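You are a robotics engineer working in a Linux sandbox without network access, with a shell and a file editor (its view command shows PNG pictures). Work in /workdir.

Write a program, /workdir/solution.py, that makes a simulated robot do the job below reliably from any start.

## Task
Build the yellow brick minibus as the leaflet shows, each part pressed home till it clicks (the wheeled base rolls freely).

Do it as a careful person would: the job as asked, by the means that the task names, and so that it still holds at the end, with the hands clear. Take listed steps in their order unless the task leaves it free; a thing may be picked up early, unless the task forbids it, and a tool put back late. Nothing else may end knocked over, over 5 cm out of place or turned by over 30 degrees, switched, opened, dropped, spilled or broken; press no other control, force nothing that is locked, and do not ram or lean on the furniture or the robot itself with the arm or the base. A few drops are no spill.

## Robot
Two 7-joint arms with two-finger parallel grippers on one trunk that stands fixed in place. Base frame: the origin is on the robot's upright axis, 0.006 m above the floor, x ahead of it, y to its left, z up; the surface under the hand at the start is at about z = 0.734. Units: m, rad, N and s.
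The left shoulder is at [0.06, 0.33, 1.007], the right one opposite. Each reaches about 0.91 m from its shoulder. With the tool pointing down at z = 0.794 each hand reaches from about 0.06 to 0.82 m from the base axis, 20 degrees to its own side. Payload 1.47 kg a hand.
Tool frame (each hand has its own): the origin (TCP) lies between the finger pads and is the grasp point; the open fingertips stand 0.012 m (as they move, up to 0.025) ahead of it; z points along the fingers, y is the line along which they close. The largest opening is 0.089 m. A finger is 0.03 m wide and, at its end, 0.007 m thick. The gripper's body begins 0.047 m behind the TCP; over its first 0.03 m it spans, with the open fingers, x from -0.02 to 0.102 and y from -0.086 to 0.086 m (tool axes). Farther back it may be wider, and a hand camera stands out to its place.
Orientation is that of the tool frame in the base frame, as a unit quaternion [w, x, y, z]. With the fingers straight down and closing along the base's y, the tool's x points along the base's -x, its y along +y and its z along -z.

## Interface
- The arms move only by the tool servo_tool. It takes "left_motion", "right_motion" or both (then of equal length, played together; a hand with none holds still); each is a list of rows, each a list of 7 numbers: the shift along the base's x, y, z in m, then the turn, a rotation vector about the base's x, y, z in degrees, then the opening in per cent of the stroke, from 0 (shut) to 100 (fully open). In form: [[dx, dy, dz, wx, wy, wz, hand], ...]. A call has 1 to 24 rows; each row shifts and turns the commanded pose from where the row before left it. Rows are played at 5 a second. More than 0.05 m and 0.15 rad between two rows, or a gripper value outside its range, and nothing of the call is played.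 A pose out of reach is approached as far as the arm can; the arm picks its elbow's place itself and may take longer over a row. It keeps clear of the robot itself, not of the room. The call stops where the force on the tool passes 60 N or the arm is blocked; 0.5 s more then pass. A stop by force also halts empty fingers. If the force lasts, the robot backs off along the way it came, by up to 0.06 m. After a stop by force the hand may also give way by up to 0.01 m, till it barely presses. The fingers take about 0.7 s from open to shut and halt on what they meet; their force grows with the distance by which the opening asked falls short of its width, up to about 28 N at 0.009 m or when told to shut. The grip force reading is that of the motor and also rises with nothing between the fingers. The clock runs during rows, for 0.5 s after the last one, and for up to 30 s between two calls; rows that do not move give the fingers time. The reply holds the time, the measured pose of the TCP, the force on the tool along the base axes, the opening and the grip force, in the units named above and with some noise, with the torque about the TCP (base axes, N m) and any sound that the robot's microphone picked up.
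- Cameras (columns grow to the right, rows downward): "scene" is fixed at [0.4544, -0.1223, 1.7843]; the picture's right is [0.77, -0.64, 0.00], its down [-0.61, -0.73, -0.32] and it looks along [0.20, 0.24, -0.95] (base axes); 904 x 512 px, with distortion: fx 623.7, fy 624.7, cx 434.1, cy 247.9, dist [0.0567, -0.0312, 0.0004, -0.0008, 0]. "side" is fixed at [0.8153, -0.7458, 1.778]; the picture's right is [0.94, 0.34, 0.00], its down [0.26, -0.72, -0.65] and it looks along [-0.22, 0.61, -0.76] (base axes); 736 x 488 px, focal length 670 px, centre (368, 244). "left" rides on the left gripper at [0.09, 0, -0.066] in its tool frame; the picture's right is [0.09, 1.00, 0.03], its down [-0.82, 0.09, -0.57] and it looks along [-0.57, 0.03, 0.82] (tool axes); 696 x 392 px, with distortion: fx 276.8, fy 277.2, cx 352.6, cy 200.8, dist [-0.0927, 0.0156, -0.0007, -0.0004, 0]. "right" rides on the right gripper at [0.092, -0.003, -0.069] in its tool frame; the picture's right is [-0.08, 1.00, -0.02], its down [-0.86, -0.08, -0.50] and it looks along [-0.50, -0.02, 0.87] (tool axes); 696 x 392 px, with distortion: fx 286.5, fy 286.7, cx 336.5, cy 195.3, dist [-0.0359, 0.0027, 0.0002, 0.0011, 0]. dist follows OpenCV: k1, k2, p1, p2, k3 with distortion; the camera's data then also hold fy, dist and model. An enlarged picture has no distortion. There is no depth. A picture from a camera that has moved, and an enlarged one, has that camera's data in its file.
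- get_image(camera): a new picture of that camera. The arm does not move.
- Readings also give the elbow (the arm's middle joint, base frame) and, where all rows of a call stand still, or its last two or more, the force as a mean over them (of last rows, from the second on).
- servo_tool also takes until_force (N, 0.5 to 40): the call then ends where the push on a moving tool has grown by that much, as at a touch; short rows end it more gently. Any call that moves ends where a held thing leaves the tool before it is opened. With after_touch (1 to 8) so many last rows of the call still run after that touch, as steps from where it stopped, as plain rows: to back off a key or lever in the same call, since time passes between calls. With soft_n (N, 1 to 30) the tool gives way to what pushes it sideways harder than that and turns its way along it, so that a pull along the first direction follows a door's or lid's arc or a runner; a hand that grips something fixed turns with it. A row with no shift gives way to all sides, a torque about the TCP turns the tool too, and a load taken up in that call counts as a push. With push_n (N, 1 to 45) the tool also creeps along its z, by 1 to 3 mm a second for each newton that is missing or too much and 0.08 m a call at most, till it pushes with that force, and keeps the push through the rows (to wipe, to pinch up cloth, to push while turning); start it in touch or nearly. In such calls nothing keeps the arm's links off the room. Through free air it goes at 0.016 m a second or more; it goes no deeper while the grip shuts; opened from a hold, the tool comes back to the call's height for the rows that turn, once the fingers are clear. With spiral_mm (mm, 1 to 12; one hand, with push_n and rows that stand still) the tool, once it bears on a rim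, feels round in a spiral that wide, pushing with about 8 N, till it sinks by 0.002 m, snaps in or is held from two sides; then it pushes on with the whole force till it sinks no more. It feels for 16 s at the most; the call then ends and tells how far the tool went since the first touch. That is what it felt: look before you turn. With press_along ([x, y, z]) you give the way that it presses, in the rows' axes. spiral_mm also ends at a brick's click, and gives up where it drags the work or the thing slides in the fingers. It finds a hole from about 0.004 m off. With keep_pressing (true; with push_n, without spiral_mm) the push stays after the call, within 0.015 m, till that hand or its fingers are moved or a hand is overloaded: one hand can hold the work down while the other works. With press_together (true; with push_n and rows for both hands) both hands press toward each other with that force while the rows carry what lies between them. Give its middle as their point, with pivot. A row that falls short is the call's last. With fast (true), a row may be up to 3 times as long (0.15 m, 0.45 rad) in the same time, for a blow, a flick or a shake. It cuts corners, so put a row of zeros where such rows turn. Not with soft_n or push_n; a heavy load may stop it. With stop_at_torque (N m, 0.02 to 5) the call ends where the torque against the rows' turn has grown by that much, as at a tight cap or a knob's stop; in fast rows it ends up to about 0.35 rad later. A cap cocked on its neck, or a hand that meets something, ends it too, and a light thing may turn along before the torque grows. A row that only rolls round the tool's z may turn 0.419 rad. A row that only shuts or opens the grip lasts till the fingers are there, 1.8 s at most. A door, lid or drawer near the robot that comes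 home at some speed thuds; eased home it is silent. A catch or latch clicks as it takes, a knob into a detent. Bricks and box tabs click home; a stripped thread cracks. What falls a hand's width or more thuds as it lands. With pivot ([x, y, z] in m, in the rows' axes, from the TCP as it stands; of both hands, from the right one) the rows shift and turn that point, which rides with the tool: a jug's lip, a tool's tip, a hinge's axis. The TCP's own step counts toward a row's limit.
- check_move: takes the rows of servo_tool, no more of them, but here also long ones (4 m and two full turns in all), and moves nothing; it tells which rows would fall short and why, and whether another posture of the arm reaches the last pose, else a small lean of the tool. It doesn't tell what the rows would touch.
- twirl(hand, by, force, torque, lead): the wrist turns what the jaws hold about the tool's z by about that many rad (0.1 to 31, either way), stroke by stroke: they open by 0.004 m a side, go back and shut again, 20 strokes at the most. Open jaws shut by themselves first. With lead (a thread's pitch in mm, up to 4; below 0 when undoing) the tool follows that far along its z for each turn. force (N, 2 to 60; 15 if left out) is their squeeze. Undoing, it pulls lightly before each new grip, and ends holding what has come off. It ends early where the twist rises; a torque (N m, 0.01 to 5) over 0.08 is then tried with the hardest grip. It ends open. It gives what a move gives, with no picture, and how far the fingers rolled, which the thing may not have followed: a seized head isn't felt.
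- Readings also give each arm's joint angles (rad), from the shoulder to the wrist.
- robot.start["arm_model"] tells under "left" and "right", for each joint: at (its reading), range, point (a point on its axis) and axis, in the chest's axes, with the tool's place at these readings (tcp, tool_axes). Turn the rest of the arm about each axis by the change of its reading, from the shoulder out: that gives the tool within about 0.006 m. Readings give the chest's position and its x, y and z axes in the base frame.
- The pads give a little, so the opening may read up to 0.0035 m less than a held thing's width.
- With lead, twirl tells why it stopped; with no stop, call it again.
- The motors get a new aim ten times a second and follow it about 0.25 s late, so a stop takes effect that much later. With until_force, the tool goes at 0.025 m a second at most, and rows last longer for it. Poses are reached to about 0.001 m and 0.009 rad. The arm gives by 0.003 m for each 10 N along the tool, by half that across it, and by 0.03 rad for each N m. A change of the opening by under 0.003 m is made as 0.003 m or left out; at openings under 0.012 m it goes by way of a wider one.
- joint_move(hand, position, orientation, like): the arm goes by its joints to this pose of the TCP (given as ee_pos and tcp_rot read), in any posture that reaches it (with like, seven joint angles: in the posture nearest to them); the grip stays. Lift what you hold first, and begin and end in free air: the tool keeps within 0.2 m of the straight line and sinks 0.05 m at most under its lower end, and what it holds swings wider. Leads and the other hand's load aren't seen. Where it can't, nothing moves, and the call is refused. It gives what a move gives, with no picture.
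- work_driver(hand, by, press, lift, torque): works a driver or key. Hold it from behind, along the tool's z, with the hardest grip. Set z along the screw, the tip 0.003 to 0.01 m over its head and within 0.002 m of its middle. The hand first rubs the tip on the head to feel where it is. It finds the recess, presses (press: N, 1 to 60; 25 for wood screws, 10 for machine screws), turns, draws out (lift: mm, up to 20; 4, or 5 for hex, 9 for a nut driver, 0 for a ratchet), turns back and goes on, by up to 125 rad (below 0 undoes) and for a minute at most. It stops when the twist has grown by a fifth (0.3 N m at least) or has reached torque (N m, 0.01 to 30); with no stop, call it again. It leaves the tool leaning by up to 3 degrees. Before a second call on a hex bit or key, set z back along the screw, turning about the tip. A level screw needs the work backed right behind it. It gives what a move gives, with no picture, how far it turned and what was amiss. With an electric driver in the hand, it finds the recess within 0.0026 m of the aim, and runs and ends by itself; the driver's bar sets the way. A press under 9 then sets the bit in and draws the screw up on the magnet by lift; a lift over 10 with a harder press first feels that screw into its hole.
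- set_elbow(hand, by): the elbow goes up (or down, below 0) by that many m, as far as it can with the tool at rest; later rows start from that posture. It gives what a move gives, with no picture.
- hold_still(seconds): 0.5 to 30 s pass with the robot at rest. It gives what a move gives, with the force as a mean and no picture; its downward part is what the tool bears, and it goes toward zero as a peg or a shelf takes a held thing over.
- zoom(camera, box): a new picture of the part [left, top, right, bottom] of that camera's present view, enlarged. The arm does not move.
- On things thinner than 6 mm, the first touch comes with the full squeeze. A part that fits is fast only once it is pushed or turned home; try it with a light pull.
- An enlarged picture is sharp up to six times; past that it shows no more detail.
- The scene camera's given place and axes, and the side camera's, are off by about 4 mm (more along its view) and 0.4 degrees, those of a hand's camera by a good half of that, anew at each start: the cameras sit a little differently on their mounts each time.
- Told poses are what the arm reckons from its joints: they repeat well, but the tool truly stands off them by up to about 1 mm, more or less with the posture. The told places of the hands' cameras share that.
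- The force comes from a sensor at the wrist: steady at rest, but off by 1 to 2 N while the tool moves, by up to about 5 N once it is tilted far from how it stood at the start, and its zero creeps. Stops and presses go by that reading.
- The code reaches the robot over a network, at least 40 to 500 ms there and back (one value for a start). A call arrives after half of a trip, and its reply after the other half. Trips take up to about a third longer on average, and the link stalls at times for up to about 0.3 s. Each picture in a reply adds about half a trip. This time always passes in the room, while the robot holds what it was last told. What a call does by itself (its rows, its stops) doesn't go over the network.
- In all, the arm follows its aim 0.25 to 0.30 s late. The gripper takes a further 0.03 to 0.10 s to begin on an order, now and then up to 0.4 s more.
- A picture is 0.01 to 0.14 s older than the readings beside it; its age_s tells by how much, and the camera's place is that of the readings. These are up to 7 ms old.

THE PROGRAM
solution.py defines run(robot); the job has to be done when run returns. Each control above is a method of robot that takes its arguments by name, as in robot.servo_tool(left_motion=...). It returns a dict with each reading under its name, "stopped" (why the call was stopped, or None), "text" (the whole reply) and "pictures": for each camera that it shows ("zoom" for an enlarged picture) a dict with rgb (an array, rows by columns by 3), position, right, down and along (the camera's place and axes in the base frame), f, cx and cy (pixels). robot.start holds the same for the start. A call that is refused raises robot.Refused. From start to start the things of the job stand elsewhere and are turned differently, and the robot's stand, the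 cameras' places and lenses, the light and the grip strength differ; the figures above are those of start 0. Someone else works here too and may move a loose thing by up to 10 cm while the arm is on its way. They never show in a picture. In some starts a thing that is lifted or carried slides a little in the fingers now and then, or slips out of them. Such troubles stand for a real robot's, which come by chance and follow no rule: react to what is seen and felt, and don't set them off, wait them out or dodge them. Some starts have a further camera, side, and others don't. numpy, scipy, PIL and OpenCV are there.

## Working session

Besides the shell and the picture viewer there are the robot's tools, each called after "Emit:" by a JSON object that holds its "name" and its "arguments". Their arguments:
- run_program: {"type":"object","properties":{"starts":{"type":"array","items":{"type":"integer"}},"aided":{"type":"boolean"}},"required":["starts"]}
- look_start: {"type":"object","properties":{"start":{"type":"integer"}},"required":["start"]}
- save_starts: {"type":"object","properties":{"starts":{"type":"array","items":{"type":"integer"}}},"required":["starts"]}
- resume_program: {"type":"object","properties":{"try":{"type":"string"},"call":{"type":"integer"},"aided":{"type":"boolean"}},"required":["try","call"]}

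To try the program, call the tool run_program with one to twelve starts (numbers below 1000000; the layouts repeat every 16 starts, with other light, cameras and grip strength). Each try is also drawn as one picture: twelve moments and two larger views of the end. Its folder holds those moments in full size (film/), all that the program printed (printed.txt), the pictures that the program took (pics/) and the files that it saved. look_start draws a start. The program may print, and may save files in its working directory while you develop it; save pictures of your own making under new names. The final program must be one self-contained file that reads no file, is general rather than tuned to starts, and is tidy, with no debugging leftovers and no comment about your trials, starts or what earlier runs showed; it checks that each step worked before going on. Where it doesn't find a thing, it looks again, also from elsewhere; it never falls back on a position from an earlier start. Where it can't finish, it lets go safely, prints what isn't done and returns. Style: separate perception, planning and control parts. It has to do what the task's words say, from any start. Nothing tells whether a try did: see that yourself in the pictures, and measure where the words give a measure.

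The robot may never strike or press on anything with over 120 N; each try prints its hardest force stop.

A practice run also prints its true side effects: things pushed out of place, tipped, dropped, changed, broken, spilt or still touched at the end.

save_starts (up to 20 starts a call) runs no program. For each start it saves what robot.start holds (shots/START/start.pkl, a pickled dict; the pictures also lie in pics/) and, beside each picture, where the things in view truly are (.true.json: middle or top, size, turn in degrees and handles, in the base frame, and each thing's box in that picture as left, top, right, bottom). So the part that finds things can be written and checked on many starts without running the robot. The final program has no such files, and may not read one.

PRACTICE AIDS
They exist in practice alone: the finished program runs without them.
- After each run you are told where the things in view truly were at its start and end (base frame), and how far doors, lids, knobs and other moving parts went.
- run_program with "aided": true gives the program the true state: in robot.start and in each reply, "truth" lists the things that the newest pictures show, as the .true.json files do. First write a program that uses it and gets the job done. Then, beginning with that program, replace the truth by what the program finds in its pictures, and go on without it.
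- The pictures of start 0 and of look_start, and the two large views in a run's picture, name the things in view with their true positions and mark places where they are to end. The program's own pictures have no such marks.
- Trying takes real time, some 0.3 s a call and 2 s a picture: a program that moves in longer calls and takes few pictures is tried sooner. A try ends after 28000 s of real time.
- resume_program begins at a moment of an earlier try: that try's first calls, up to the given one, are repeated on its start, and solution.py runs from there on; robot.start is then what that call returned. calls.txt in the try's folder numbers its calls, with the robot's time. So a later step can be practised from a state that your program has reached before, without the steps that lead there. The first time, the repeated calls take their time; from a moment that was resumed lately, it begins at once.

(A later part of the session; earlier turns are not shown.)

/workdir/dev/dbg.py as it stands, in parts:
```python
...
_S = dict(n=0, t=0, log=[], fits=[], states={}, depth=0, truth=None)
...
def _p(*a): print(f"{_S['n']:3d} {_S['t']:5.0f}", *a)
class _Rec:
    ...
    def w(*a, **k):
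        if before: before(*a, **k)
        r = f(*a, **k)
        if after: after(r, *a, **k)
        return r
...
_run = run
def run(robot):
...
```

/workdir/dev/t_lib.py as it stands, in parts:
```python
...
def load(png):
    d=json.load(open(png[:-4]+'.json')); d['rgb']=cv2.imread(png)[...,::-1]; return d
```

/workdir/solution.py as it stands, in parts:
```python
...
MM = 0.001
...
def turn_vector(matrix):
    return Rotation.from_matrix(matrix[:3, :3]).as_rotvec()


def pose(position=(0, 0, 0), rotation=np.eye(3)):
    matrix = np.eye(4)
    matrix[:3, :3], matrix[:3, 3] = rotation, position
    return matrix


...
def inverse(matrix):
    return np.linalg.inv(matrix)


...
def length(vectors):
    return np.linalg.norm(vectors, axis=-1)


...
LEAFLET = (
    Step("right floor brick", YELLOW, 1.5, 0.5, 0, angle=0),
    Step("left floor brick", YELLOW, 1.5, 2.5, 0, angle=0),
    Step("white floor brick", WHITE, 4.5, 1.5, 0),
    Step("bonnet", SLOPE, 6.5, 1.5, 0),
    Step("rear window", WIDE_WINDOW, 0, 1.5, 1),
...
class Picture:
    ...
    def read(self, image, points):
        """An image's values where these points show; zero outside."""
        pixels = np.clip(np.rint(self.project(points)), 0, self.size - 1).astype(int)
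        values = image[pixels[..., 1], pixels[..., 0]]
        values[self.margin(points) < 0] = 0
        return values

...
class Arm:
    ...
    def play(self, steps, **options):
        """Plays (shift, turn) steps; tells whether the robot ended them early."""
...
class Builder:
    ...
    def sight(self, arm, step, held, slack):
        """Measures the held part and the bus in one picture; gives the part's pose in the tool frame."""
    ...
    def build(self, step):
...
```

```bash
cd /workdir && cat dev/p5_ctl.py dev/p6_job.py
```

```text
# ======================================================================================
# Control
# ======================================================================================

class Setback(Exception):
    """A step did not work out; it may be tried again."""


class Camera:
    def __init__(self, robot, name):
        self.robot, self.name = robot, name
        self.lens = robot.start["pictures"][name]
        self.size = np.array(self.lens["rgb"].shape[1::-1])
        self.mount = np.eye(4)
        self.told = Picture(self.lens, self.mount).told

    def pixels(self, points):
        """Where points show in the camera's own picture, with its distortion."""
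        local = apply(inverse(self.told @ self.mount), points)
        flat = np.clip(local[:, :2] / np.maximum(local[:, 2:], 1e-3), -1.7, 1.7)
        k1, k2 = self.lens.get("dist", (0, 0))[:2]
        square = np.minimum((flat ** 2).sum(1, keepdims=True), 2.5)
        return flat * (1 + k1 * square + k2 * square ** 2) * self.lens["f"] + [self.lens["cx"], self.lens["cy"]]

    def shoot(self, low=(0, 0), high=(np.inf, np.inf)):
        low = np.clip(low, 0, self.size - 40)
        box = np.r_[low, np.clip(high, low + 40, self.size)]
        return Picture(self.robot.zoom(camera=self.name, box=[int(v) for v in box])["pictures"]["zoom"], self.mount)

    def look_at(self, points):
        pixels = self.pixels(points)
        return self.shoot(pixels.min(0), pixels.max(0))

    def cover(self, points):
        """Overlapping enlarged pictures, sharp enough to show studs, that hold all these points."""
        pixels = self.pixels(points)
        pixels = pixels[((pixels > 0) & (pixels < self.size)).all(1)]
        if not len(pixels):
            return [self.shoot()]
        scale = self.lens["f"] / length(points.mean(0) - self.told[:3, 3])
        tile, rim = self.size * scale / (1.2 / MM), 0.045 * scale
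        extent = np.ptp(pixels, axis=0) + 1
        pace = extent / np.ceil(extent / (tile - 2 * rim))
        middles = pixels.min(0) + (np.unique((pixels - pixels.min(0)) // pace, axis=0) + 0.5) * pace
        return [self.shoot(middle - tile / 2, middle + tile / 2) for middle in np.clip(middles, tile / 2, self.size - tile / 2)]


class Arm:
    """One arm with its gripper and camera. All its moves start from the measured pose."""

    def __init__(self, robot, side):
        self.robot, self.side, self.reply = robot, side, robot.start
        self.shoulder = np.add(robot.start["chest position"], robot.start["arm_model"][side]["point"][0])
        self.camera = Camera(robot, side)
        self.bracket = inverse(self.tool) @ self.camera.told
        self.opening = STROKE
        self.parked = False

    @property
    def tool(self):
        w, x, y, z = self.reply[f"{self.side}_tcp_rot"]
        return pose(self.reply[f"{self.side}_ee_pos"], Rotation.from_quat([x, y, z, w]).as_matrix())

    @property
    def force(self):
        return np.array(self.reply[f"{self.side}_force"])

    @property
    def torque(self):
        return np.array(self.reply[f"{self.side}_wrist_torque"])

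    @property
    def width(self):
        return float(np.clip(self.reply[f"{self.side}_grip_width"], 0, STROKE))

    @property
    def screens(self):
        return finger_screens(self.tool, self.width)

    def heard(self, sound):
        return any(line.startswith("heard") and sound in line for line in self.reply["text"].splitlines())

    def look_at(self, points):
        self.camera.told = self.tool @ self.bracket
        return self.camera.look_at(points)

    def play(self, steps, **options):
        """Plays (shift, turn) steps; tells whether the robot ended them early."""
        rows = [[*map(float, step[:3]), *map(float, step[3:] / DEG), min(100.0, 100 * self.opening / STROKE)]
                for step in np.array(steps, float)]
        for first in range(0, len(rows), 24):
            self.reply = self.robot.servo_tool(**{f"{self.side}_motion": rows[first:first + 24]}, **options)
            if self.reply["stopped"]:
                return True
        return False

    def move(self, goal, stride=0.04, **options):
        self.parked = False
        path = [self.tool] + plan_path(self.shoulder, self.tool, goal, stride)
        return self.play([difference(before, after) for before, after in zip(path, path[1:])], **options)

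    def feel(self, goal, force=3.0, stride=2 * MM):
        """Goes slowly toward a pose; tells whether it met something."""
        return self.move(goal, stride, until_force=force)

    def grip(self, opening):
        self.opening = opening
        self.play([np.zeros(6)])

    def park(self):
        """Folds the arm out of the scene camera's way, elbow up."""
        if not self.parked:
            outward = turn(Z * 0.45 * np.sign(self.shoulder[1])) @ X
            goal = hand_down(self.shoulder, self.shoulder + 0.29 * outward + 0.013 * Z)
            x, y, z, w = Rotation.from_matrix(goal[:3, :3]).as_quat().tolist()
            try:
                self.reply = self.robot.joint_move(hand=self.side, position=goal[:3, 3].tolist(),
                                                   orientation=[w, x, y, z], like=[-0.45, -0.7, 0, 2.35, 0, 1.0, 0])
            except self.robot.Refused:
                self.move(goal)
            self.parked = True

    def press(self, point, most=46.0):
        """Presses straight down on a point till a click, then takes the load off again.

        The arm bends under the load, so each stroke also steers against drift, side force and
        torque. Tells whether it clicked.
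        """
        start, aim = self.tool, self.tool
        lever = point - start[:3, 3]
        clicked = False
        for _ in range(16):
            missing = most - self.force[2]
            if clicked or missing < 1.5 or start[2, 3] - self.tool[2, 3] > STUD_HEIGHT + 2 * MM:
                break
            twist = self.torque - np.cross(lever, self.force)
            step = difference(self.tool, start) + np.r_[0.6 * MM * self.force, 0.015 * twist]
            step = np.clip(step, *np.outer([-1, 1], [3 * MM] * 3 + [1 * DEG] * 3))
            step[2] = -np.clip(0.45 * MM * missing, 1.5 * MM, 4 * MM)
            self.play([step])
            aim = pose(aim[:3, 3] + step[:3], turn(step[3:]) @ aim[:3, :3])
            clicked = self.heard("click")
        self.play([difference(aim, self.tool) / 3] * 3)
        return clicked


def difference(before, after):
    """The shift and the turn, in base axes, from one pose to another."""
    return np.r_[after[:3, 3] - before[:3, 3], turn_vector(after[:3, :3] @ before[:3, :3].T)]


def levelled(place):
    """A pose turned by the least that makes its most upright axis plumb."""
    column = np.abs(place[2, :3]).argmax()
    axis = place[:3, column] * np.sign(place[2, column])
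    return pose(place[:3, 3], turn(unit(np.cross(axis, Z)) * np.arccos(min(1.0, axis[2]))) @ place[:3, :3])


def around(place, radius, height=0.02):
    return place + grid(span(radius, radius), span(radius, radius), [-height, height])


# ======================================================================================
# The job
# ======================================================================================

class Builder:
    def __init__(self, robot):
        self.robot = robot
        self.world = World()
        self.scene = Camera(robot, "scene")
        self.arms = {side: Arm(robot, side) for side in ("left", "right")}
        self.shoulders = {side: arm.shoulder for side, arm in self.arms.items()}
        self.failed_grasps = []
        self.busy = set()

    # ---- getting about

    def travel(self, arm, goal, below=0.025, stride=0.04):
        """Goes to a pose over everything on the way; `below` is how far hand or load hang under the TCP."""
        for other in self.arms.values():
            if other is not arm and other not in self.busy:
                self.park(other)
        start = arm.tool
        safe = self.world.skyline(start[:3, 3], goal[:3, 3]) + below + 0.012
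        stops = [raised(start, safe - start[2, 3])] if start[2, 3] < safe - 3 * MM else []
        stops += [raised(goal, safe - goal[2, 3])] if goal[2, 3] < safe - 3 * MM else []
        for stop in stops + [goal]:
            arm.move(stop, stride)
            if length(arm.tool[:3, 3] - stop[:3, 3]) > 0.01:
                raise Setback(f"the {arm.side} arm stopped on its way")

    def park(self, arm):
        if not arm.parked:
            lift = self.world.table + 0.22 - arm.tool[2, 3]
            if lift > 0:
                arm.move(raised(arm.tool, lift))
            arm.park()

    # ---- looking

    def survey(self):
        """Maps the table and finds the base and the parts with the scene camera."""
        world = self.world
        for arm in self.arms.values():
            self.park(arm)
        overview = self.scene.shoot()
        world.trays = TableMap(overview, world.table + 0.75 * TRAY_RIM).trays()
        middles = np.array([tray.pose[:2, 3] for tray in world.trays])
        low, high = middles.min(0) - 0.23, middles.max(0) + 0.23
        pictures = self.scene.cover(grid(*map(np.linspace, low, high), [world.table]))
        wanted = world.wanted() + [BASE] * (world.bus is None)
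        known = [] if world.bus is None else [Thing(BASE, world.bus)]
        world.loose = []
        for thing in detect(pictures, list(dict.fromkeys(wanted)), low, high, world.floor_at, known=known):
            if thing.kind in wanted:
                wanted.remove(thing.kind)
                thing.pose = levelled(thing.pose)
                if thing.kind is BASE:
                    world.bus = thing.pose
                else:
                    world.loose.append(thing)
        self.overview, self.tiles = overview, pictures
        self.map_table(overview)

    def map_table(self, overview):
        world = self.world
        world.trays = TableMap(overview, world.table + 0.75 * TRAY_RIM).trays()
        table_map = TableMap(overview, world.table)
        world.bare, world.room = table_map.bare_places(world.trays, world.bus[:3, 3])
        world.leaflet = table_map.leaflet(world.trays, world.bus[:3, 3])

    def close_look(self, arm, thing, radius):
        """Looks at a thing and its neighbours with the hand's camera; gives the thing as seen now."""
        world = self.world
        picture = arm.look_at(around(thing.position, radius))
        kinds = [BASE] if thing.kind is BASE else list(dict.fromkeys(world.wanted()))
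        known = [] if thing.kind is BASE else [Thing(BASE, world.bus)]
        middle = thing.position[:2]
        found = detect([picture], kinds, middle - radius - 0.02, middle + radius + 0.02, world.floor_at, arm.screens, known)
        found = [other for other in found if np.abs(other.position[:2] - middle).max() < radius and other.quality > 0.45
                 and (picture.margin(apply(other.pose, shape_of(other.kind).points)) > 0).mean() > 0.95]
        for other in found:
            other.pose = levelled(other.pose)
        same = [other for other in found if other.kind is thing.kind
                and not any(old is not thing and length(old.position - other.position) < 0.012 for old in world.loose)]
        if not same:
            return None
        seen = min(same, key=lambda other: length(other.position - thing.position))
        if thing.kind is not BASE:
            world.loose = found + [old for old in world.loose
                                   if old is not thing and not any(overlap(old, other) for other in found)]
        return seen

    def calibrate(self, arm):
        """Finds how the hand's camera sits on its bracket, from several views of the base."""
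        world = self.world
        sightings = []
        for angle, lean, height in ((0, 0, 0.09), (-75, 0, 0.07), (0, 32, 0.09), (75, 0, 0.07), (20, -18, 0.08)):
            goal = hand_down(arm.shoulder, world.bus[:3, 3] + height * Z, angle * DEG, lean * DEG)
            goal[:2, 3] -= 0.08 * goal[:2, 2]
            self.travel(arm, goal)
            picture = arm.look_at(apply(world.bus, 1.25 * shape_of(BASE).points))
            place, quality = track_bus(picture, (), world.bus, arm.screens)
            if quality > GOOD_MATCH:
                sightings.append((picture.told, inverse(picture.pose) @ place))
        if len(sightings) < 4:
            raise Setback("the base was lost from view")
        mount, bus, misfit = solve_mount(sightings)
        if misfit > 3:
            raise Setback("the views of the base disagree")
        arm.camera.mount, world.bus = mount, levelled(bus)
        world.table = bus[2, 3] + PLATE / 2 - DECK

    # ---- handling

    def approach(self, things, step=None):
        """Brings a hand over one of these things and settles, from close by, how to take it."""
        world = self.world
        pick = plan_pick(world, things, self.shoulders, step, self.failed_grasps)
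        for _ in range(5):
            if pick is None:
                raise Setback(f"the {things[0].kind.name} is out of reach")
            arm = self.arms[pick.side]
            arm.opening = STROKE
            hover = raised(pick.tool, 0.07)
            self.travel(arm, hover)
            seen = self.close_look(arm, pick.thing, 0.085) or self.close_look(arm, pick.thing, 0.15)
            if seen is None:
                raise Setback(f"the {pick.thing.kind.name} is not where it was")
            pick = plan_pick(world, [seen], self.shoulders, step, self.failed_grasps)
            if pick and pick.side == arm.side:
                change = difference(hover, raised(pick.tool, 0.07))
                if length(change[:3]) < 0.025 and length(change[3:]) < 20 * DEG:
                    return pick
        raise Setback(f"no steady view of the {things[0].kind.name}")

    def take(self, pick):
        """Shuts the fingers on a thing; gives the thing's pose in the tool frame."""
        arm, name = self.arms[pick.side], pick.thing.kind.name
        arm.opening = pick.opening
        arm.move(raised(pick.tool, 0.05), 0.008)
        arm.feel(raised(pick.tool, 5 * MM), 5, 5 * MM) or arm.feel(pick.tool, 5, 2.5 * MM)
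        if length(arm.tool[:3, 3] - pick.tool[:3, 3]) < 3 * MM:
            arm.grip(0)
            if abs(arm.width - pick.grasp.width) < 4 * MM:
                self.world.loose = [thing for thing in self.world.loose if thing is not pick.thing]
                return inverse(arm.tool) @ pick.thing.pose
            arm.grip(pick.opening)
        self.failed_grasps.append(pick.tool)
        arm.move(raised(arm.tool, 0.06), 0.02)
        raise Setback(f"the fingers did not get hold of the {name}")

    def put_down(self, arm, kind, held, place):
        """Carries what the hand holds to a pose on the table, and lets go of it there."""
        goal = place @ inverse(held)
        below = max(0.025, goal[2, 3] - place[2, 3] + (DECK if kind is BASE else underside(kind, place)))
        self.travel(arm, raised(goal, 0.012), below, 0.025)
        arm.feel(raised(goal, -8 * MM))
        place = levelled(arm.tool @ held)
        arm.grip(min(STROKE, arm.width + 0.02))
        arm.move(raised(arm.tool, 0.06), 0.02)
        return place

    def prepare(self):
        """Sets the base down in easy reach and calibrates the cameras on it."""
        world = self.world
        self.survey()
        pick = self.approach([Thing(BASE, world.bus)])
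        shift = pose(pick.thing.position - world.bus[:3, 3])
        self.scene.mount = inverse(self.scene.told) @ shift @ self.scene.told
        world.bus = pick.thing.pose
        world.table = world.bus[2, 3] + PLATE / 2 - DECK
        arm = self.arms[pick.side]
        held = self.take(pick)
        spot = np.r_[plan_work_spot(world, self.shoulders), world.bus[2, 3]]
        places = [pose(spot, turn(Z * angle * DEG)) for angle in (90, -90)]
        world.bus = self.put_down(arm, BASE, held, min(places, key=lambda p: strain(arm.shoulder, p @ inverse(held))))
        for each in sorted(self.arms.values(), key=lambda each: each is not arm):
            self.calibrate(each)
        self.survey()
        first = next(step for step in LEAFLET if tips_bus(step))
        pick = plan_pick(world, [thing for thing in world.loose if thing.kind is first.kind], self.shoulders)
        if not is_at_rear(world, self.shoulders[pick.side]):
            world.bus = world.bus @ BASE.likenesses[1]

    def brace(self, arm):
        """Holds the front of the bus down with shut fingers."""
        world = self.world
        arm.opening = 0
        self.travel(arm, raised(plan_brace(world, arm.shoulder), 0.025))
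        picture = arm.look_at(apply(world.bus, 1.1 * bus_shape(world.built).points))
        bus, quality = track_bus(picture, world.built, world.bus, arm.screens)
        if quality < GOOD_MATCH:
            raise Setback("the bus is not where it was")
        world.bus = levelled(bus)
        goal = plan_brace(world, arm.shoulder)
        arm.move(raised(goal, 8 * MM), 0.01)
        if not arm.feel(raised(goal, -6 * MM)) or abs(arm.tool[2, 3] - goal[2, 3]) > 3 * MM:
            raise Setback("the fingers did not come to rest on the bus")
        arm.play([np.r_[-2.5 * MM * Z, 0 * Z]] * 2)

    def sight(self, arm, step, held, slack):
        """Measures the held part and the bus in one picture; gives the part's pose in the tool frame."""
        world, tool = self.world, arm.tool
        part, seat = tool @ held, world.bus @ step.seat
        points = shape_of(step.kind).points
        picture = arm.look_at(np.vstack([apply(part, 1.3 * points), apply(seat, 1.3 * points),
                                         around(seat[:3, 3] - step.kind.half[2] * Z, 0.03 + 0.03 * slack, 0.005)]))
        part, quality = track_held(picture, step.kind, part, tool, arm.screens, slack)
        if quality < GOOD_MATCH:
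            raise Setback(f"the {step.kind.name} does not show in the hand")
        screens = arm.screens + [solid.moved(part) for solid in bulk_of(step.kind)]
        bus, quality = track_bus(picture, world.built, world.bus, screens, slack)
        if quality < GOOD_MATCH:
            raise Setback("the bus is not where it was")
        world.bus = bus
        return inverse(tool) @ part

    def fit_part(self, arm, step, held, width):
        """Lines the held part up with its studs and presses it home."""
        world = self.world

        def goal(height, shift=0 * X):
            return world.bus @ pose(shift + height * Z) @ seat @ inverse(held)

        seat = plan_seating(world, step, arm.shoulder, inverse(held), width)[1]
        sidestep = plan_sidestep(step, world.built)
        foot = (world.bus @ seat)[2, 3] - step.kind.half[2]
        clear = max(0.0, world.skyline(world.bus[:3, 3], world.bus[:3, 3]) - foot) + 0.012
        self.travel(arm, goal(clear, sidestep), held[2, 3] + step.kind.half[2], 0.03)
        held = self.sight(arm, step, held, 1.0)
        if arm.feel(goal(STUD_HEIGHT + 5 * MM, sidestep), 4, 5 * MM):
            raise Setback(f"the {step.kind.name} met something on its way down")
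        for _ in range(5):
            arm.move(goal(STUD_HEIGHT + 3 * MM))
            held = self.sight(arm, step, held, 0.3)
            arm.feel(goal(0), 4, 1.5 * MM)
            held = self.sight(arm, step, held, 0.3)
            if arm.tool[2, 3] - goal(0)[2, 3] < STUD_HEIGHT:
                break
        else:
            raise Setback(f"the {step.kind.name} does not find its studs")
        clicked = arm.press(apply(world.bus, bearing_point(step)))
        held = self.sight(arm, step, held, 0.5)
        arm.grip(width + 2 * RELEASE_GAP)
        arm.move(raised(arm.tool, 0.05), 0.015)
        if not clicked:
            raise Setback(f"the {step.kind.name} did not click")
        world.built += (step,)

    def build(self, step):
        world = self.world
        things = [thing for thing in world.loose if thing.kind is step.kind]
        for _ in range(3):
            pick = self.approach(things, step)
            arm = self.arms[pick.side]
            held = self.take(pick)
            if pick.direct:
                if tips_bus(step):
                    self.busy = set(self.arms.values())
                    self.brace(*(self.busy - {arm}))
                self.fit_part(arm, step, held, pick.grasp.width)
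                for helper in self.busy - {arm}:
                    helper.move(raised(helper.tool, 0.04), 0.01)
                    self.park(helper)
                self.busy = set()
                return
            takers = list(self.shoulders.values()) if tips_bus(step) and not is_at_rear(world, arm.shoulder) else [arm.shoulder]
            spot = np.r_[plan_free_spot(world, takers, pick.thing.position), world.table + step.kind.half[2]]
            swing = turn(Z * (bearing(arm.shoulder, spot) - heading(arm.tool)))
            things = [Thing(step.kind, self.put_down(arm, step.kind, held, pose(spot, swing @ pick.thing.pose[:3, :3])))]
            world.loose += things


def run(robot):
    builder = Builder(robot)
    builder.prepare()
    for step in LEAFLET:
        builder.build(step)
    for arm in builder.arms.values():
        builder.park(arm)
```

```bash
cd /workdir && cat dev/dbg.py dev/build.sh dev/pr.sh dev/ov.py dev/t_lib.py dev/mont.py; ls runs/017_start20 runs/017_start20/film
```

```text
# ---------------- development wrapper ----------------
import pickle, time as _time, traceback
np.set_printoptions(precision=2, suppress=True, linewidth=220)
_S = dict(n=0, t=0, log=[], fits=[], states={}, depth=0, truth=None)
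def _tw(T):
    v = to_twist(T); return f'{(v[:3]*1000).round(2)}{(v[3:]/DEG).round(2)}'
def _ps(T): return f'{(T[:3,3]*1000).round(1)} h{heading(T)/DEG:.1f} t{np.degrees(np.arccos(min(1,abs(T[2,2])))):.1f}'
def _p(*a): print(f"{_S['n']:3d} {_S['t']:5.0f}", *a)
class _Rec:
    def __init__(s, r): s.r = r; s.start = r.start; s.Refused = r.Refused
    def __getattr__(s, name):
        def call(**k):
            _S['n'] += 1
            try: rep = getattr(s.r, name)(**k)
            except s.r.Refused as e:
                _p('REFUSED', name, e); _S['log'].append((name, k, str(e))); raise
            _S['t'] = rep.get('time_s', _S['t'])
            for c in rep.get('pictures', {}).values(): c['n'] = _S['n']
            _S['log'].append((name, k, {a: ({c: {x: y for x, y in d.items() if x != 'rgb'} for c, d in b.items()} if a == 'pictures' else b) for a, b in rep.items()}))
            ex = [l for l in rep['text'].split('\n') if l.startswith('heard') or 'first touch' in l]
            st = rep.get('stopped')
            if ex or st and 'as much as was asked' not in st: _p('   !', ex, st)
            return rep
        return call
def _wrap(owner, name, after=None, before=None):
    g = globals(); f = g[name] if owner is None else getattr(owner, name)
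    def w(*a, **k):
        if before: before(*a, **k)
        r = f(*a, **k)
        if after: after(r, *a, **k)
        return r
    if owner is None: g[name] = w
    else: setattr(owner, name, w)
_wrap(Picture, '__init__', lambda r, s, d, m: setattr(s, 'n', d.get('n', 0)))
_wrap(Setback, '__init__', lambda r, s, *a: _p('SETBACK', *a))
def _a(r, pics, kinds, *a, **k):
    _p('  detect', [f'{t.kind.name[:9]} {t.quality:.2f}' + '' * 0 + ('' if t.upright else ' LYING') for t in r])
    for p in pics: _S['fits'].append((p.n, p.pose, [(t.kind.name, t.pose, t.quality) for t in r]))
_wrap(None, 'detect', _a)
_wrap(None, 'track_bus', lambda r, p, steps, *a, **k: (_S['fits'].append((p.n, p.pose, [([LEAFLET.index(s) for s in steps], *r)])), _S.update(qb=r[1])))
_wrap(None, 'track_held', lambda r, p, kind, *a, **k: (_S['fits'].append((p.n, p.pose, [(kind.name, *r)])), _S.update(qh=r[1])))
_wrap(None, 'solve_mount', lambda r, s: _p('  mount', _tw(r[0]), 'base', _ps(r[1]), 'misfit', round(r[2], 2), len(s)))
_wrap(None, 'plan_pick', lambda r, *a, **k: _p('  pick', r and f'{r.side} cost {r.cost:.1f} direct {r.direct} w {r.grasp.width*1000:.0f} open {r.opening*1000:.0f} at {_ps(r.thing.pose)} grasp {_ps(r.grasp.tool)}'))
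def _a(r, b, arm, step, held, *a, **k):
    rel = min((inverse(b.world.bus) @ arm.tool @ r @ inverse(step.seat @ l) for l in step.kind.likenesses), key=lambda T: length(turn_vector(T)))
    c = pose(bearing_point(step))
    _p(f"  sight q {_S['qh']:.2f} {_S['qb']:.2f} off", _tw(inverse(c) @ rel @ c), 'dheld', _tw(r @ inverse(held)), 'bus', _ps(b.world.bus), 'F', arm.force)
_wrap(Builder, 'sight', _a)
_wrap(Arm, 'press', lambda r, *a, **k: _S.update(pr=None), lambda s, *a, **k: _S.update(pr=s.tool))
_wrap(Arm, 'play', lambda r, s, steps, **k: _S.get('pr') is not None and _p('     press', (np.sum(steps, 0) / ([MM]*3+[DEG]*3)).round(1), (difference(_S['pr'], s.tool) / ([MM]*3+[DEG]*3)).round(1), s.force, s.torque))
_wrap(Builder, 'build', None, lambda b, step: _p('STEP', LEAFLET.index(step), step.title))
_wrap(Builder, 'take', lambda r, b, pick: _p('  took w', round(b.arms[pick.side].width*1000, 1), 'err', _tw(inverse(pick.tool) @ b.arms[pick.side].tool), 'F', b.arms[pick.side].force))
_wrap(Builder, 'brace', lambda r, b, arm: _p('  braced', _S['qb'], _tw(inverse(plan_brace(b.world, arm.shoulder)) @ arm.tool), arm.force))
_run = run
def run(robot):
    t = _time.time(); c = _time.process_time(); rec = _Rec(robot)
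    try: _run(rec)
    except Exception: print(traceback.format_exc()[-900:])
    pickle.dump(({k: v for k, v in robot.start.items()}, _S['log'], _S['fits']), open('log.pkl', 'wb'))
    robot.get_image(camera='scene')
    print('real', round(_time.time() - t), 'cpu', round(_time.process_time() - c))
    print(' ' * 2600)
#!/bin/bash
# build.sh [final]
cd /workdir; cat dev/p[0-9]_*.py > solution.py
[ "$1" = final ] || cat dev/dbg.py >> solution.py
python3 -c "import runpy; runpy.run_path('solution.py')" && wc -l solution.py
#!/bin/bash
# pr.sh RUN START
sed 's/  */ /g; s/\[ /[/g; s/ \]/]/g' /workdir/runs/$(printf %03d $1)_start${2:-*}/printed.txt | cut -c1-230
"""ov.py RUN[_startN] n n ... [-r raw]: overlays of logged fits -> pics/m.png"""
from t_lib import *
def rundir(a): 
    p=a.split(':'); return sorted(glob.glob(f'/workdir/runs/{int(p[0]):03d}_start{p[1] if len(p)>1 else "*"}'))[0]
def getlog(d):
    start,log,fits=pickle.load(open(d+'/log.pkl','rb'))
    files=[f for f in sorted(glob.glob(d+'/pics/*.png'),key=lambda f:int(f.split('/')[-1].split('_')[0])) if not f.split('/')[-1].startswith('000')]
    ns=[i+1 for i,(n,k,r) in enumerate(log) if isinstance(r,dict) and r.get('pictures')]
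    return start,log,fits,dict(zip(ns,files))
def getpic(files,fits,n):
    p=Picture(load(files[n]),np.eye(4))
    for m,P,items in fits:
        if m==n: p.pose=P; p.eye=P[:3,3]
    return p
if __name__=='__main__':
    d=rundir(sys.argv[1]); start,log,fits,files=getlog(d); out=[]; K={k.name:k for k in KINDS}
    for n in [int(a) for a in sys.argv[2:] if a.isdigit()]:
        p=getpic(files,fits,n); its=[]
        for m,P,items in fits:
            if m==n and '-r' not in sys.argv: its+=[(shape_of(K[k]) if isinstance(k,str) else bus_shape(tuple(LEAFLET[i] for i in k)),T,f'{q:.2f}') for k,T,q in items]
        im=p.rgb.astype('uint8').copy()
        for it in its: overlay(p,[it],[o[0].solids[0].moved(o[1]) for o in its if o is not it and o[0] is not it[0]],im)
        cv2.putText(im,str(n),(5,18),0,0.6,(0,255,255),2); out.append(im)
    if len(out)>4: mont(out,cols=3,w=580,h=327)
    else: mont(out,cols=min(2,len(out)))
import sys,glob,pickle,time,json
sys.path.insert(0,'/workdir/dev')
from mont import mont
for _f in sorted(glob.glob('/workdir/dev/p[0-9]_*.py')): exec(compile(open(_f).read(),_f,'exec'))
np.set_printoptions(precision=3,suppress=True,linewidth=200)
def kindof(n):
    if 'wheel' in n and 'base' not in n or 'tray' in n: return None
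    return BASE if 'wheeled base' in n else SLOPE if 'slop' in n else ROUND if 'round' in n else YELLOW if 'yellow two' in n else WHITE if 'white two' in n else WIDE_WINDOW if 'one-by-four' in n else SMALL_WINDOW if 'one-by-two' in n else None
def true_things(T):
    o=[]
    for t in T:
        k=kindof(t['name'])
        if k: o.append(Thing(k,pose([*t['centre'][:2],t['foot_top_z'][1]-.0043-k.height/2],turn(Z*np.radians(t['yaw']-(90 if k is SLOPE else 0))))))
    return o
def overlay(pic,items,screens=(),im=None):
    im=pic.rgb.astype('uint8').copy() if im is None else im
    for it in items:
        sh,T,lab=(shape_of(it.kind),it.pose,f'{it.kind.name[:8]} {it.quality:.2f}') if isinstance(it,Thing) else it
        e=shown_edges(pic,sh,T,screens)
        for u,v in np.rint(pic.project(apply(T,e.points))).astype(int): im[v,u]=(255,0,255)
        u=pic.project(T[:3,3])
        if lab and np.abs(u).max()<2000: cv2.putText(im,lab,(int(u[0])-30,int(u[1])-20),0,0.4,(0,255,255),1)
    return im
KINDS=[BASE,YELLOW,WHITE,SLOPE,WIDE_WINDOW,SMALL_WINDOW,ROUND]
def compare(found,true):
    for f in found:
        t=min(true,key=lambda t:length(t.position-f.position)); s=t.kind.symmetry
        print(f'  {f.kind.name[:12]:12} q {f.quality:.2f} e {f.evidence:5.2f}', 'OK ' if t.kind is f.kind and length(t.position-f.position)<.03 and f.upright else 'BAD', ((f.position-t.position)*1000).round(1), round(wrap((heading(f.pose)-heading(t.pose))*s)/s/DEG,1))
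def undist(c,s=1):
    K=np.array([[c['f'],0,c['cx']-.5],[0,c.get('fy',c['f']),c['cy']-.5],[0,0,1]]); N=np.array([[c['f']*s,0,c['cx']*s-.5],[0,c['f']*s,c['cy']*s-.5],[0,0,1]])
    h,w=c['rgb'].shape[:2]; m=cv2.initUndistortRectifyMap(K,np.array(c.get('dist',np.zeros(5))),None,N,(int(w*s),int(h*s)),cv2.CV_32FC1)
    return dict(c,rgb=cv2.remap(c['rgb'],*m,cv2.INTER_CUBIC),f=c['f']*s,cx=c['cx']*s,cy=c['cy']*s)
def load(png):
    d=json.load(open(png[:-4]+'.json')); d['rgb']=cv2.imread(png)[...,::-1]; return d
import sys,glob,os,numpy as np,cv2
from PIL import Image
def mont(files,out='/workdir/pics/m.png',cols=2,w=696,h=392):
    ims=[]
    for f in files:
        a=np.array(Image.open(f).convert('RGB')) if isinstance(f,str) else f.copy()
        s=min(w/a.shape[1],h/a.shape[0]); a=cv2.resize(a,(int(a.shape[1]*s),int(a.shape[0]*s)),interpolation=cv2.INTER_AREA)
        c=np.zeros((h,w,3),'uint8'); c[:a.shape[0],:a.shape[1]]=a
        if isinstance(f,str): cv2.putText(c,os.path.basename(f)[:-4],(5,15),0,0.5,(255,0,255),1)
        ims.append(c)
    while len(ims)%cols: ims.append(np.zeros((h,w,3),'uint8'))
    Image.fromarray(np.vstack([np.hstack(ims[i:i+cols]) for i in range(0,len(ims),cols)])).save(out)
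if __name__=='__main__':
    d=glob.glob(f'/workdir/runs/{int(sys.argv[1]):03d}_*')[0]
    fs=[]
    for n in sys.argv[2:]:
        fs+=sorted(glob.glob(f'{d}/pics/{int(n):03d}_*.png')) if n.isdigit() else sorted(glob.glob(f'{d}/{n}'))
    if len(fs)>6: mont(fs,cols=3,w=500,h=282)
    else: mont(fs)
runs/017_start20:
calls.txt
film
film.png
log.pkl
pics
printed.txt
solution.py

runs/017_start20/film:
00_0s.png
01_28s.png
02_48s.png
03_65s.png
04_76s.png
05_98s.png
06_117s.png
07_137s.png
08_156s.png
09_175s.png
10_207s.png
11_217s.png
```

```bash
cd /workdir && dev/pr.sh 17 20 | head -70; cd dev; python3 ov.py 17:20 113 116 118 128 -r
```

```text
 9 8 detect ['wheeled b 0.68', 'yellow br 0.76', 'yellow br 0.76', 'yellow br 0.72', 'wide wind 0.73', 'wide wind 0.72', 'yellow br 0.69', 'yellow sl 0.73', 'white bri 0.66', 'white bri 0.67', 'small win 0.74', 'orange ro 0.74', '
 9 8 pick left cost 0.3 direct True w 64 open 82 at [639.2 89.5 766.8] h169.3 t0.0 grasp [0. 0. 12.] h180.0 t0.0
 11 28 detect ['wheeled b 0.70']
 11 28 pick left cost 0.1 direct True w 64 open 82 at [629.7 91.9 770.9] h169.5 t0.0 grasp [0. 0. 12.] h180.0 t0.0
 15 38 took w 63.5 err [0.54 0. -0.78][-0.11 0.01 -0.09] F [-0.2 -0.7 0.5]
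 31 68 mount [1.57 -2.34 -0.31][-0. 0.09 0.44] base [496.2 -3.3 769.9] h89.4 t0.0 misfit 0.37 5
 43 93 mount [-1.19 0.56 1.6][0.22 0.05 -0.07] base [495.8 -3.4 769.5] h89.5 t0.0 misfit 0.25 5
 52 97 detect ['yellow br 0.77', 'yellow br 0.75', 'yellow br 0.73', 'wide wind 0.72', 'yellow br 0.70', 'wide wind 0.71', 'yellow sl 0.74', 'white bri 0.68', 'white bri 0.65', 'small win 0.73', 'orange ro 0.74', 'small win 0.66']
 52 97 pick left cost 0.5 direct True w 16 open 34 at [629.6 384.1 765.9] h93.1 t0.0 grasp [0. 0. 12.8] h0.0 t0.0
 52 97 STEP 0 right floor brick
 52 97 pick left cost 2.4 direct True w 32 open 50 at [632.3 472.6 756.4] h117.5 t0.0 grasp [0. 0. 21.5] h180.0 t0.0
 54 108 detect ['yellow br 0.79', 'white bri 0.75', 'yellow br 0.76', 'wide wind 0.76', 'wide wind 0.71']
 54 108 pick left cost 2.3 direct True w 64 open 74 at [633.3 468.9 757.] h117.3 t0.0 grasp [0. 0. 16.9] h-90.0 t0.0
 56 114 detect ['yellow br 0.77', 'white bri 0.70', 'wide wind 0.76', 'wide wind 0.71', 'yellow br 0.66', 'wide wind 0.41']
 56 114 pick left cost 2.4 direct True w 64 open 74 at [633. 468.9 757.1] h117.2 t0.0 grasp [0. 0. 16.9] h-90.0 t0.0
 60 122 took w 63.5 err [-0.49 0.22 -0.65][-0.08 -0.14 -0.43] F [-0.3 -0.2 0.1]
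 63 128 sight q 0.70 0.67 off [0.26 -0.98 25.34][0.41 -0.03 0.07] dheld [-0.19 0.22 0.56][0.11 0.34 -0.11] bus [496. -3.2 769.8] h-90.6 t0.1 F [-0.5 -0.5 0.3]
 66 130 sight q 0.70 0.64 off [0.31 -0.36 8.07][-0.19 0.04 0.21] dheld [-0.02 0.09 -0.45][-0.06 -0.03 -0.13] bus [496.1 -3.4 770.2] h-90.6 t0.1 F [-0.4 -0.4 0.2]
 68 133 sight q 0.70 0.70 off [-0.03 -0.18 3.34][0.14 -0.02 -0.1] dheld [-0.26 0.13 0.25][0.16 -0.06 0.16] bus [495.9 -3.4 770.] h-90.9 t0.1 F [-1.1 -0.3 0.9]
 69 134 press [-0.7 -0.2 -4. 0.1 -0. 0.] [0.1 -1.3 0. 0.1 -0.2 0.] [-1.5 -0.3 6.2] [0.06 0. 0.01]
 70 135 press [-1. 1.1 -4. -0.1 0.2 0.] [0.1 -1.9 -0.2 -0.1 -0.1 0.] [-2.9 -0.3 12.4] [0.06 0.03 0.01]
 71 136 press [-1.8 1.7 -4. 0.2 0.1 0.] [-0.3 -0.8 -0.3 -0.2 -0.5 0.] [-1.8 -0.2 16.3] [0.13 -0.01 -0.01]
 72 137 press [-0.8 0.7 -4. 0.4 0.4 -0.] [0.4 -1.7 -0.9 0.1 -0. -0.] [-2.9 -0.1 22.6] [0.04 0.03 0.03]
 73 138 ! ['heard: click'] None
 73 138 press [-2.1 1.6 -4. -0.1 -0. 0.] [-0.2 0.2 -4.3 -0.1 -0.5 0.] [0. -0.2 22.8] [0.14 -0.03 -0.02]
 74 139 press [6.2 -4.8 15.7 -0.6 -1. -0.] [-0.1 0.5 -4.3 -0. -0.2 0.] [0. -0.6 0.3] [0.13 0.02 0.]
 75 139 sight q 0.68 0.70 off [-0.05 -0.17 -0.07][0.27 0.2 -0.09] dheld [0.33 -0.14 -0.75][0.21 -0.14 0.05] bus [496.1 -2.6 769.8] h-91.0 t0.1 F [0. -0.6 0.3]
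 77 142 STEP 1 left floor brick
 77 142 pick right cost 6.1 direct True w 64 open 82 at [731.2 -257.6 756.4] h155.6 t0.0 grasp [0. 7. 16.9] h90.0 t0.0
 81 150 detect ['yellow br 0.73', 'small win 0.76', 'yellow br 0.57']
 81 150 pick right cost 6.4 direct True w 64 open 82 at [732.2 -259.6 756.5] h155.4 t0.0 grasp [0. 7. 16.9] h90.0 t0.0
 85 159 took w 63.5 err [0.04 0.29 -0.03][-0.16 0.03 0.08] F [-0.2 0.7 -0.2]
 88 166 sight q 0.73 0.64 off [0.58 1.75 35.07][-0. 0.19 -0.45] dheld [-0.84 0.36 0.39][0.01 -0.06 0.16] bus [495.9 -2.7 769.5] h-90.8 t0.0 F [0. 0.5 -0.4]
 91 169 sight q 0.69 0.65 off [0.44 1.43 7.65][-0. 0.2 -0.06] dheld [0.41 0.35 -0.16][0.09 -0.05 0.04] bus [495.7 -3. 769.5] h-90.7 t0.1 F [0.3 0.2 -0.6]
 93 171 sight q 0.71 0.67 off [0.02 -0.14 3.33][-0.12 -0.31 0.07] dheld [0.04 -0.45 0.24][-0.22 0.03 -0.01] bus [496. -1.9 769.4] h-90.9 t0.1 F [-0.1 0.3 0.4]
 94 172 press [-0.1 0.2 -4. -0. 0. -0.] [0.2 2. -0.1 -0. -0.1 0.] [-1.8 0.2 5.9] [-0.03 0.08 -0.03]
 95 173 press [-1.3 -1.9 -4. -0. 0.1 -0.] [0.1 1.3 -0.4 0.2 -0.3 0.] [-1.4 0.4 11.] [-0.07 0.08 -0.06]
 96 174 press [-0.9 -1.1 -4. -0.3 0.3 -0.] [0.1 1.2 -0.7 -0.1 -0.3 0.] [-2.5 0.5 16.4] [0.02 0.17 -0.08]
 97 175 press [-1.6 -0.9 -4. 0.1 0.3 -0.1] [0. 1. -0.9 0.3 -0.2 0.] [-0.7 0.6 20.5] [-0.06 0.13 -0.01]
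 98 176 ! ['heard: click'] None
 98 176 press [-0.4 -0.6 -4. -0.4 0.2 -0.] [0.2 0.5 -4.2 0. 0.1 -0.] [-0.5 0.6 21.4] [0.04 0.06 -0.08]
 99 177 press [4.5 4.8 15.8 0.6 -0.8 0.2] [0.2 0. -4.2 -0.1 0. 0.2] [1. 0.7 0.3] [-0.06 -0.05 -0.03]
100 177 sight q 0.70 0.65 off [0.02 -0.2 -0.1][-0.24 -0.03 0.02] dheld [-0.51 0.24 -0.84][0.33 -0.11 0.06] bus [495.8 -2.2 769.5] h-90.7 t0.1 F [1. 0.7 0.3]
102 180 STEP 2 white floor brick
102 180 pick left cost 3.4 direct True w 64 open 74 at [561.1 443.6 757.2] h114.8 t0.0 grasp [-0. -7. 13.9] h-90.0 t0.0
106 187 detect ['wide wind 0.78', 'white bri 0.73', 'yellow br 0.72']
106 187 pick left cost 3.5 direct True w 64 open 82 at [561.2 443.5 757.3] h114.9 t0.0 grasp [-0. -7. 13.9] h-90.0 t0.0
110 196 took w 63.5 err [0.41 -0. -0.41][0.29 0.3 -0.31] F [0.4 0. 2.3]
113 202 sight q 0.64 0.67 off [3.77 -1.34 33.6][-0.25 -0.09 0.21] dheld [-0.26 0.46 1.15][-0.06 0.3 -0.2] bus [497. -2. 769.7] h-90.8 t0.1 F [-0.3 -0.2 0.5]
116 205 sight q 0.64 0.67 off [0.53 0.36 7.13][0.36 -0.16 -0.34] dheld [0.2 -0.52 -0.52][0.17 -0.26 0.09] bus [496.8 -1.9 769.6] h-90.8 t0.0 F [-0.3 -0.2 -0.1]
118 207 sight q 0.66 0.72 off [0.58 0.72 3.85][-0.08 0.03 -0.31] dheld [-0.55 0.1 0.17][-0.01 0.03 -0.01] bus [497. -2. 770.] h-90.8 t0.1 F [-0.2 0. 0.8]
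119 209 press [-0.1 0. -4. 0. -0. -0.] [-0.2 0.2 0. -0.1 -0.1 0.1] [0. -0.4 6.] [0.15 0.1 -0.01]
120 210 press [0.2 -0.4 -4. 0.2 0.2 -0.1] [-0.1 -1.9 -0.1 -0.1 -0.1 0.] [-3.3 0.2 14.5] [0.17 0.41 -0.01]
121 210 press [-1.9 2. -4. 0.1 0.3 -0.] [-0.2 -1.5 -0.3 0.2 -0. 0.] [-2.3 0.6 17.8] [-0.04 -0.22 -0.02]
122 211 press [-1.2 1.9 -4. -0.3 -0.3 -0.] [-0.3 -0.6 -0.4 -0.2 -0.2 0.2] [-2.2 0. 23.8] [0.2 0.38 0.02]
123 212 press [-1. 0.6 -4. 0.2 0.5 -0.2] [-0.3 -1.4 -0.8 -0.2 -0.4 0.1] [-2.2 0.3 27.6] [0.02 0.19 0.04]
124 213 press [-1. 1.6 -4. 0.1 0.5 -0.1] [0. -0.6 -1.1 -0.4 -0.1 0.2] [-2.7 0.3 33.3] [0.11 0.17 0.03]
125 214 press [-1.6 0.8 -4. 0.2 0.1 -0.2] [-0.1 -1.1 -1.4 -0.2 -0.1 -0.2] [-1.1 -0.1 38.9] [0.22 0.28 0.18]
126 215 press [-0.6 1. -3.2 0.1 0.3 0.3] [-0.9 3.9 -14.9 0.2 0.2 0.2] [2.1 0.3 23.3] [0.02 -0.01 -0.07]
127 216 press [6.3 -3.5 16.3 -0.5 -1.5 0.4] [-1.3 5.6 -15.1 0.2 0.2 0.6] [1.3 0. 0.1] [-0.05 0.06 0.02]
128 216 SETBACK the white brick does not show in the hand
Traceback (most recent call last):
 File "solution.py", line 1508, in run
 try: _run(rec)
 ~~~~^^^^^
 File "solution.py", line 1447, in run
 builder.build(step)
 ~~~~~~~~~~~~~^^^^^^
 File "solution.py", line 1480, in w
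 r = f(*a, **k)
```

View /workdir/pics/m.png

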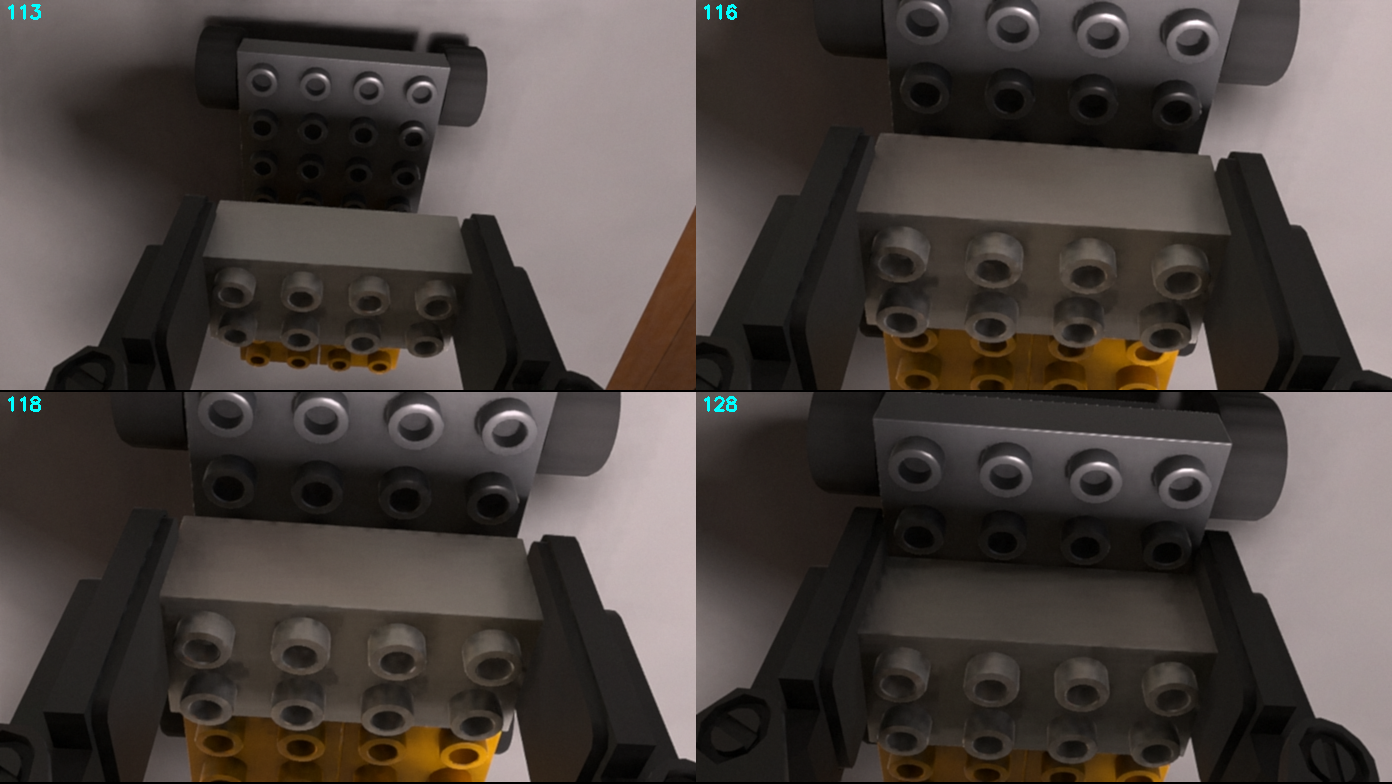

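```bash
cd /workdir
cat > dev/mkexp.py <<'E'
"""mkexp.py RUN:START CALL [expfile]: builds solution.py for resume_program with the state of that moment embedded"""
import sys,pickle,base64,zlib,glob,subprocess,numpy as np
p=sys.argv[1].split(':'); d=sorted(glob.glob(f'/workdir/runs/{int(p[0]):03d}_start{p[1]}'))[0]; n=int(sys.argv[2])
L=pickle.load(open(d+'/log.pkl','rb')); start=L[0]
for c in start['pictures'].values(): c['rgb']=np.zeros_like(c['rgb'])
state=L[3][min(k for k in L[3] if k>=n)] if len(L)>3 else None
fits=[f for f in L[2] if f[0]<=n][-6:]
blob=base64.b64encode(zlib.compress(pickle.dumps(dict(start=start,state=state,fits=fits,n=n)))).decode()
subprocess.run(['bash','/workdir/dev/build.sh'])
with open('/workdir/solution.py','a') as f:
    f.write(f"import base64, zlib\n_S['resume'] = pickle.loads(zlib.decompress(base64.b64decode('{blob}')))\n")
    if len(sys.argv)>3: f.write(open(sys.argv[3]).read())
print(d.split('/')[-1],n)
E
python3 - <<'E'
import re
s=open('/workdir/dev/dbg.py').read()
s=s.replace("""    try: _run(rec)
""","""    if 'resume' in _S:
        R = _S['resume']; rec.start = {**R['start'], **robot.start, 'pictures': R['start']['pictures']}
    try: globals().get('experiment', _run)(rec)
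""")
open('/workdir/dev/dbg.py','w').write(s)
E
cat > dev/e1.py <<'E'
def setup(rec, side, index):
    R = _S['resume']; b = Builder(rec); arm = b.arms[side]
    for a in b.arms.values():
        keep = a.reply; a.reply = R['start']; a.bracket = inverse(a.tool) @ a.camera.told; a.reply = keep
    n, P, items = R['fits'][-1]
    arm.camera.mount = inverse(arm.tool @ arm.bracket) @ P
    b.world.bus = items[0][1]; b.world.built = LEAFLET[:index]; arm.opening = 0
    return b, arm, LEAFLET[index], inverse(arm.tool) @ R['fits'][-2][2][0][1]
def experiment(rec):
    b, arm, step, held = setup(rec, 'left', 2); w = b.world
    seat = min((step.seat @ l for l in step.kind.likenesses), key=lambda s: length(turn_vector(inverse(w.bus @ s) @ arm.tool @ held)))
    def goal(h, shift=0*X): return w.bus @ pose(shift + h*Z) @ seat @ inverse(held)
    held = b.sight(arm, step, held, .3)
    _p('light load + slide across')
    _S['pr'] = arm.tool
    arm.play([np.r_[-3*MM*Z, 0*Z]]); held = b.sight(arm, step, held, .3)
    for _ in range(2):
        arm.play([np.r_[-2*MM*w.bus[:3,1], 0*Z]]); held = b.sight(arm, step, held, .3)
    _p('slide along')
    for _ in range(2):
        arm.play([np.r_[-2*MM*w.bus[:3,0], 0*Z]]); held = b.sight(arm, step, held, .3)
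    _p('lift')
    arm.play([np.r_[4*MM*w.bus[:3,1]+3*MM*Z, 0*Z]]); held = b.sight(arm, step, held, .3)
    arm.play([np.r_[4*MM*Z, 0*Z]]); held = b.sight(arm, step, held, .3)
    arm.play([np.r_[4*MM*Z, 0*Z]]); held = b.sight(arm, step, held, .3)
E
python3 dev/mkexp.py 17:20 118 dev/e1.py; sed -n 116,121p runs/017_start20/calls.txt
```

```text
1515 solution.py
017_start20 118
116 205.2 s zoom
117 207.4 s servo_tool
118 207.6 s zoom
119 208.6 s servo_tool
120 209.5 s servo_tool
121 210.4 s servo_tool
```

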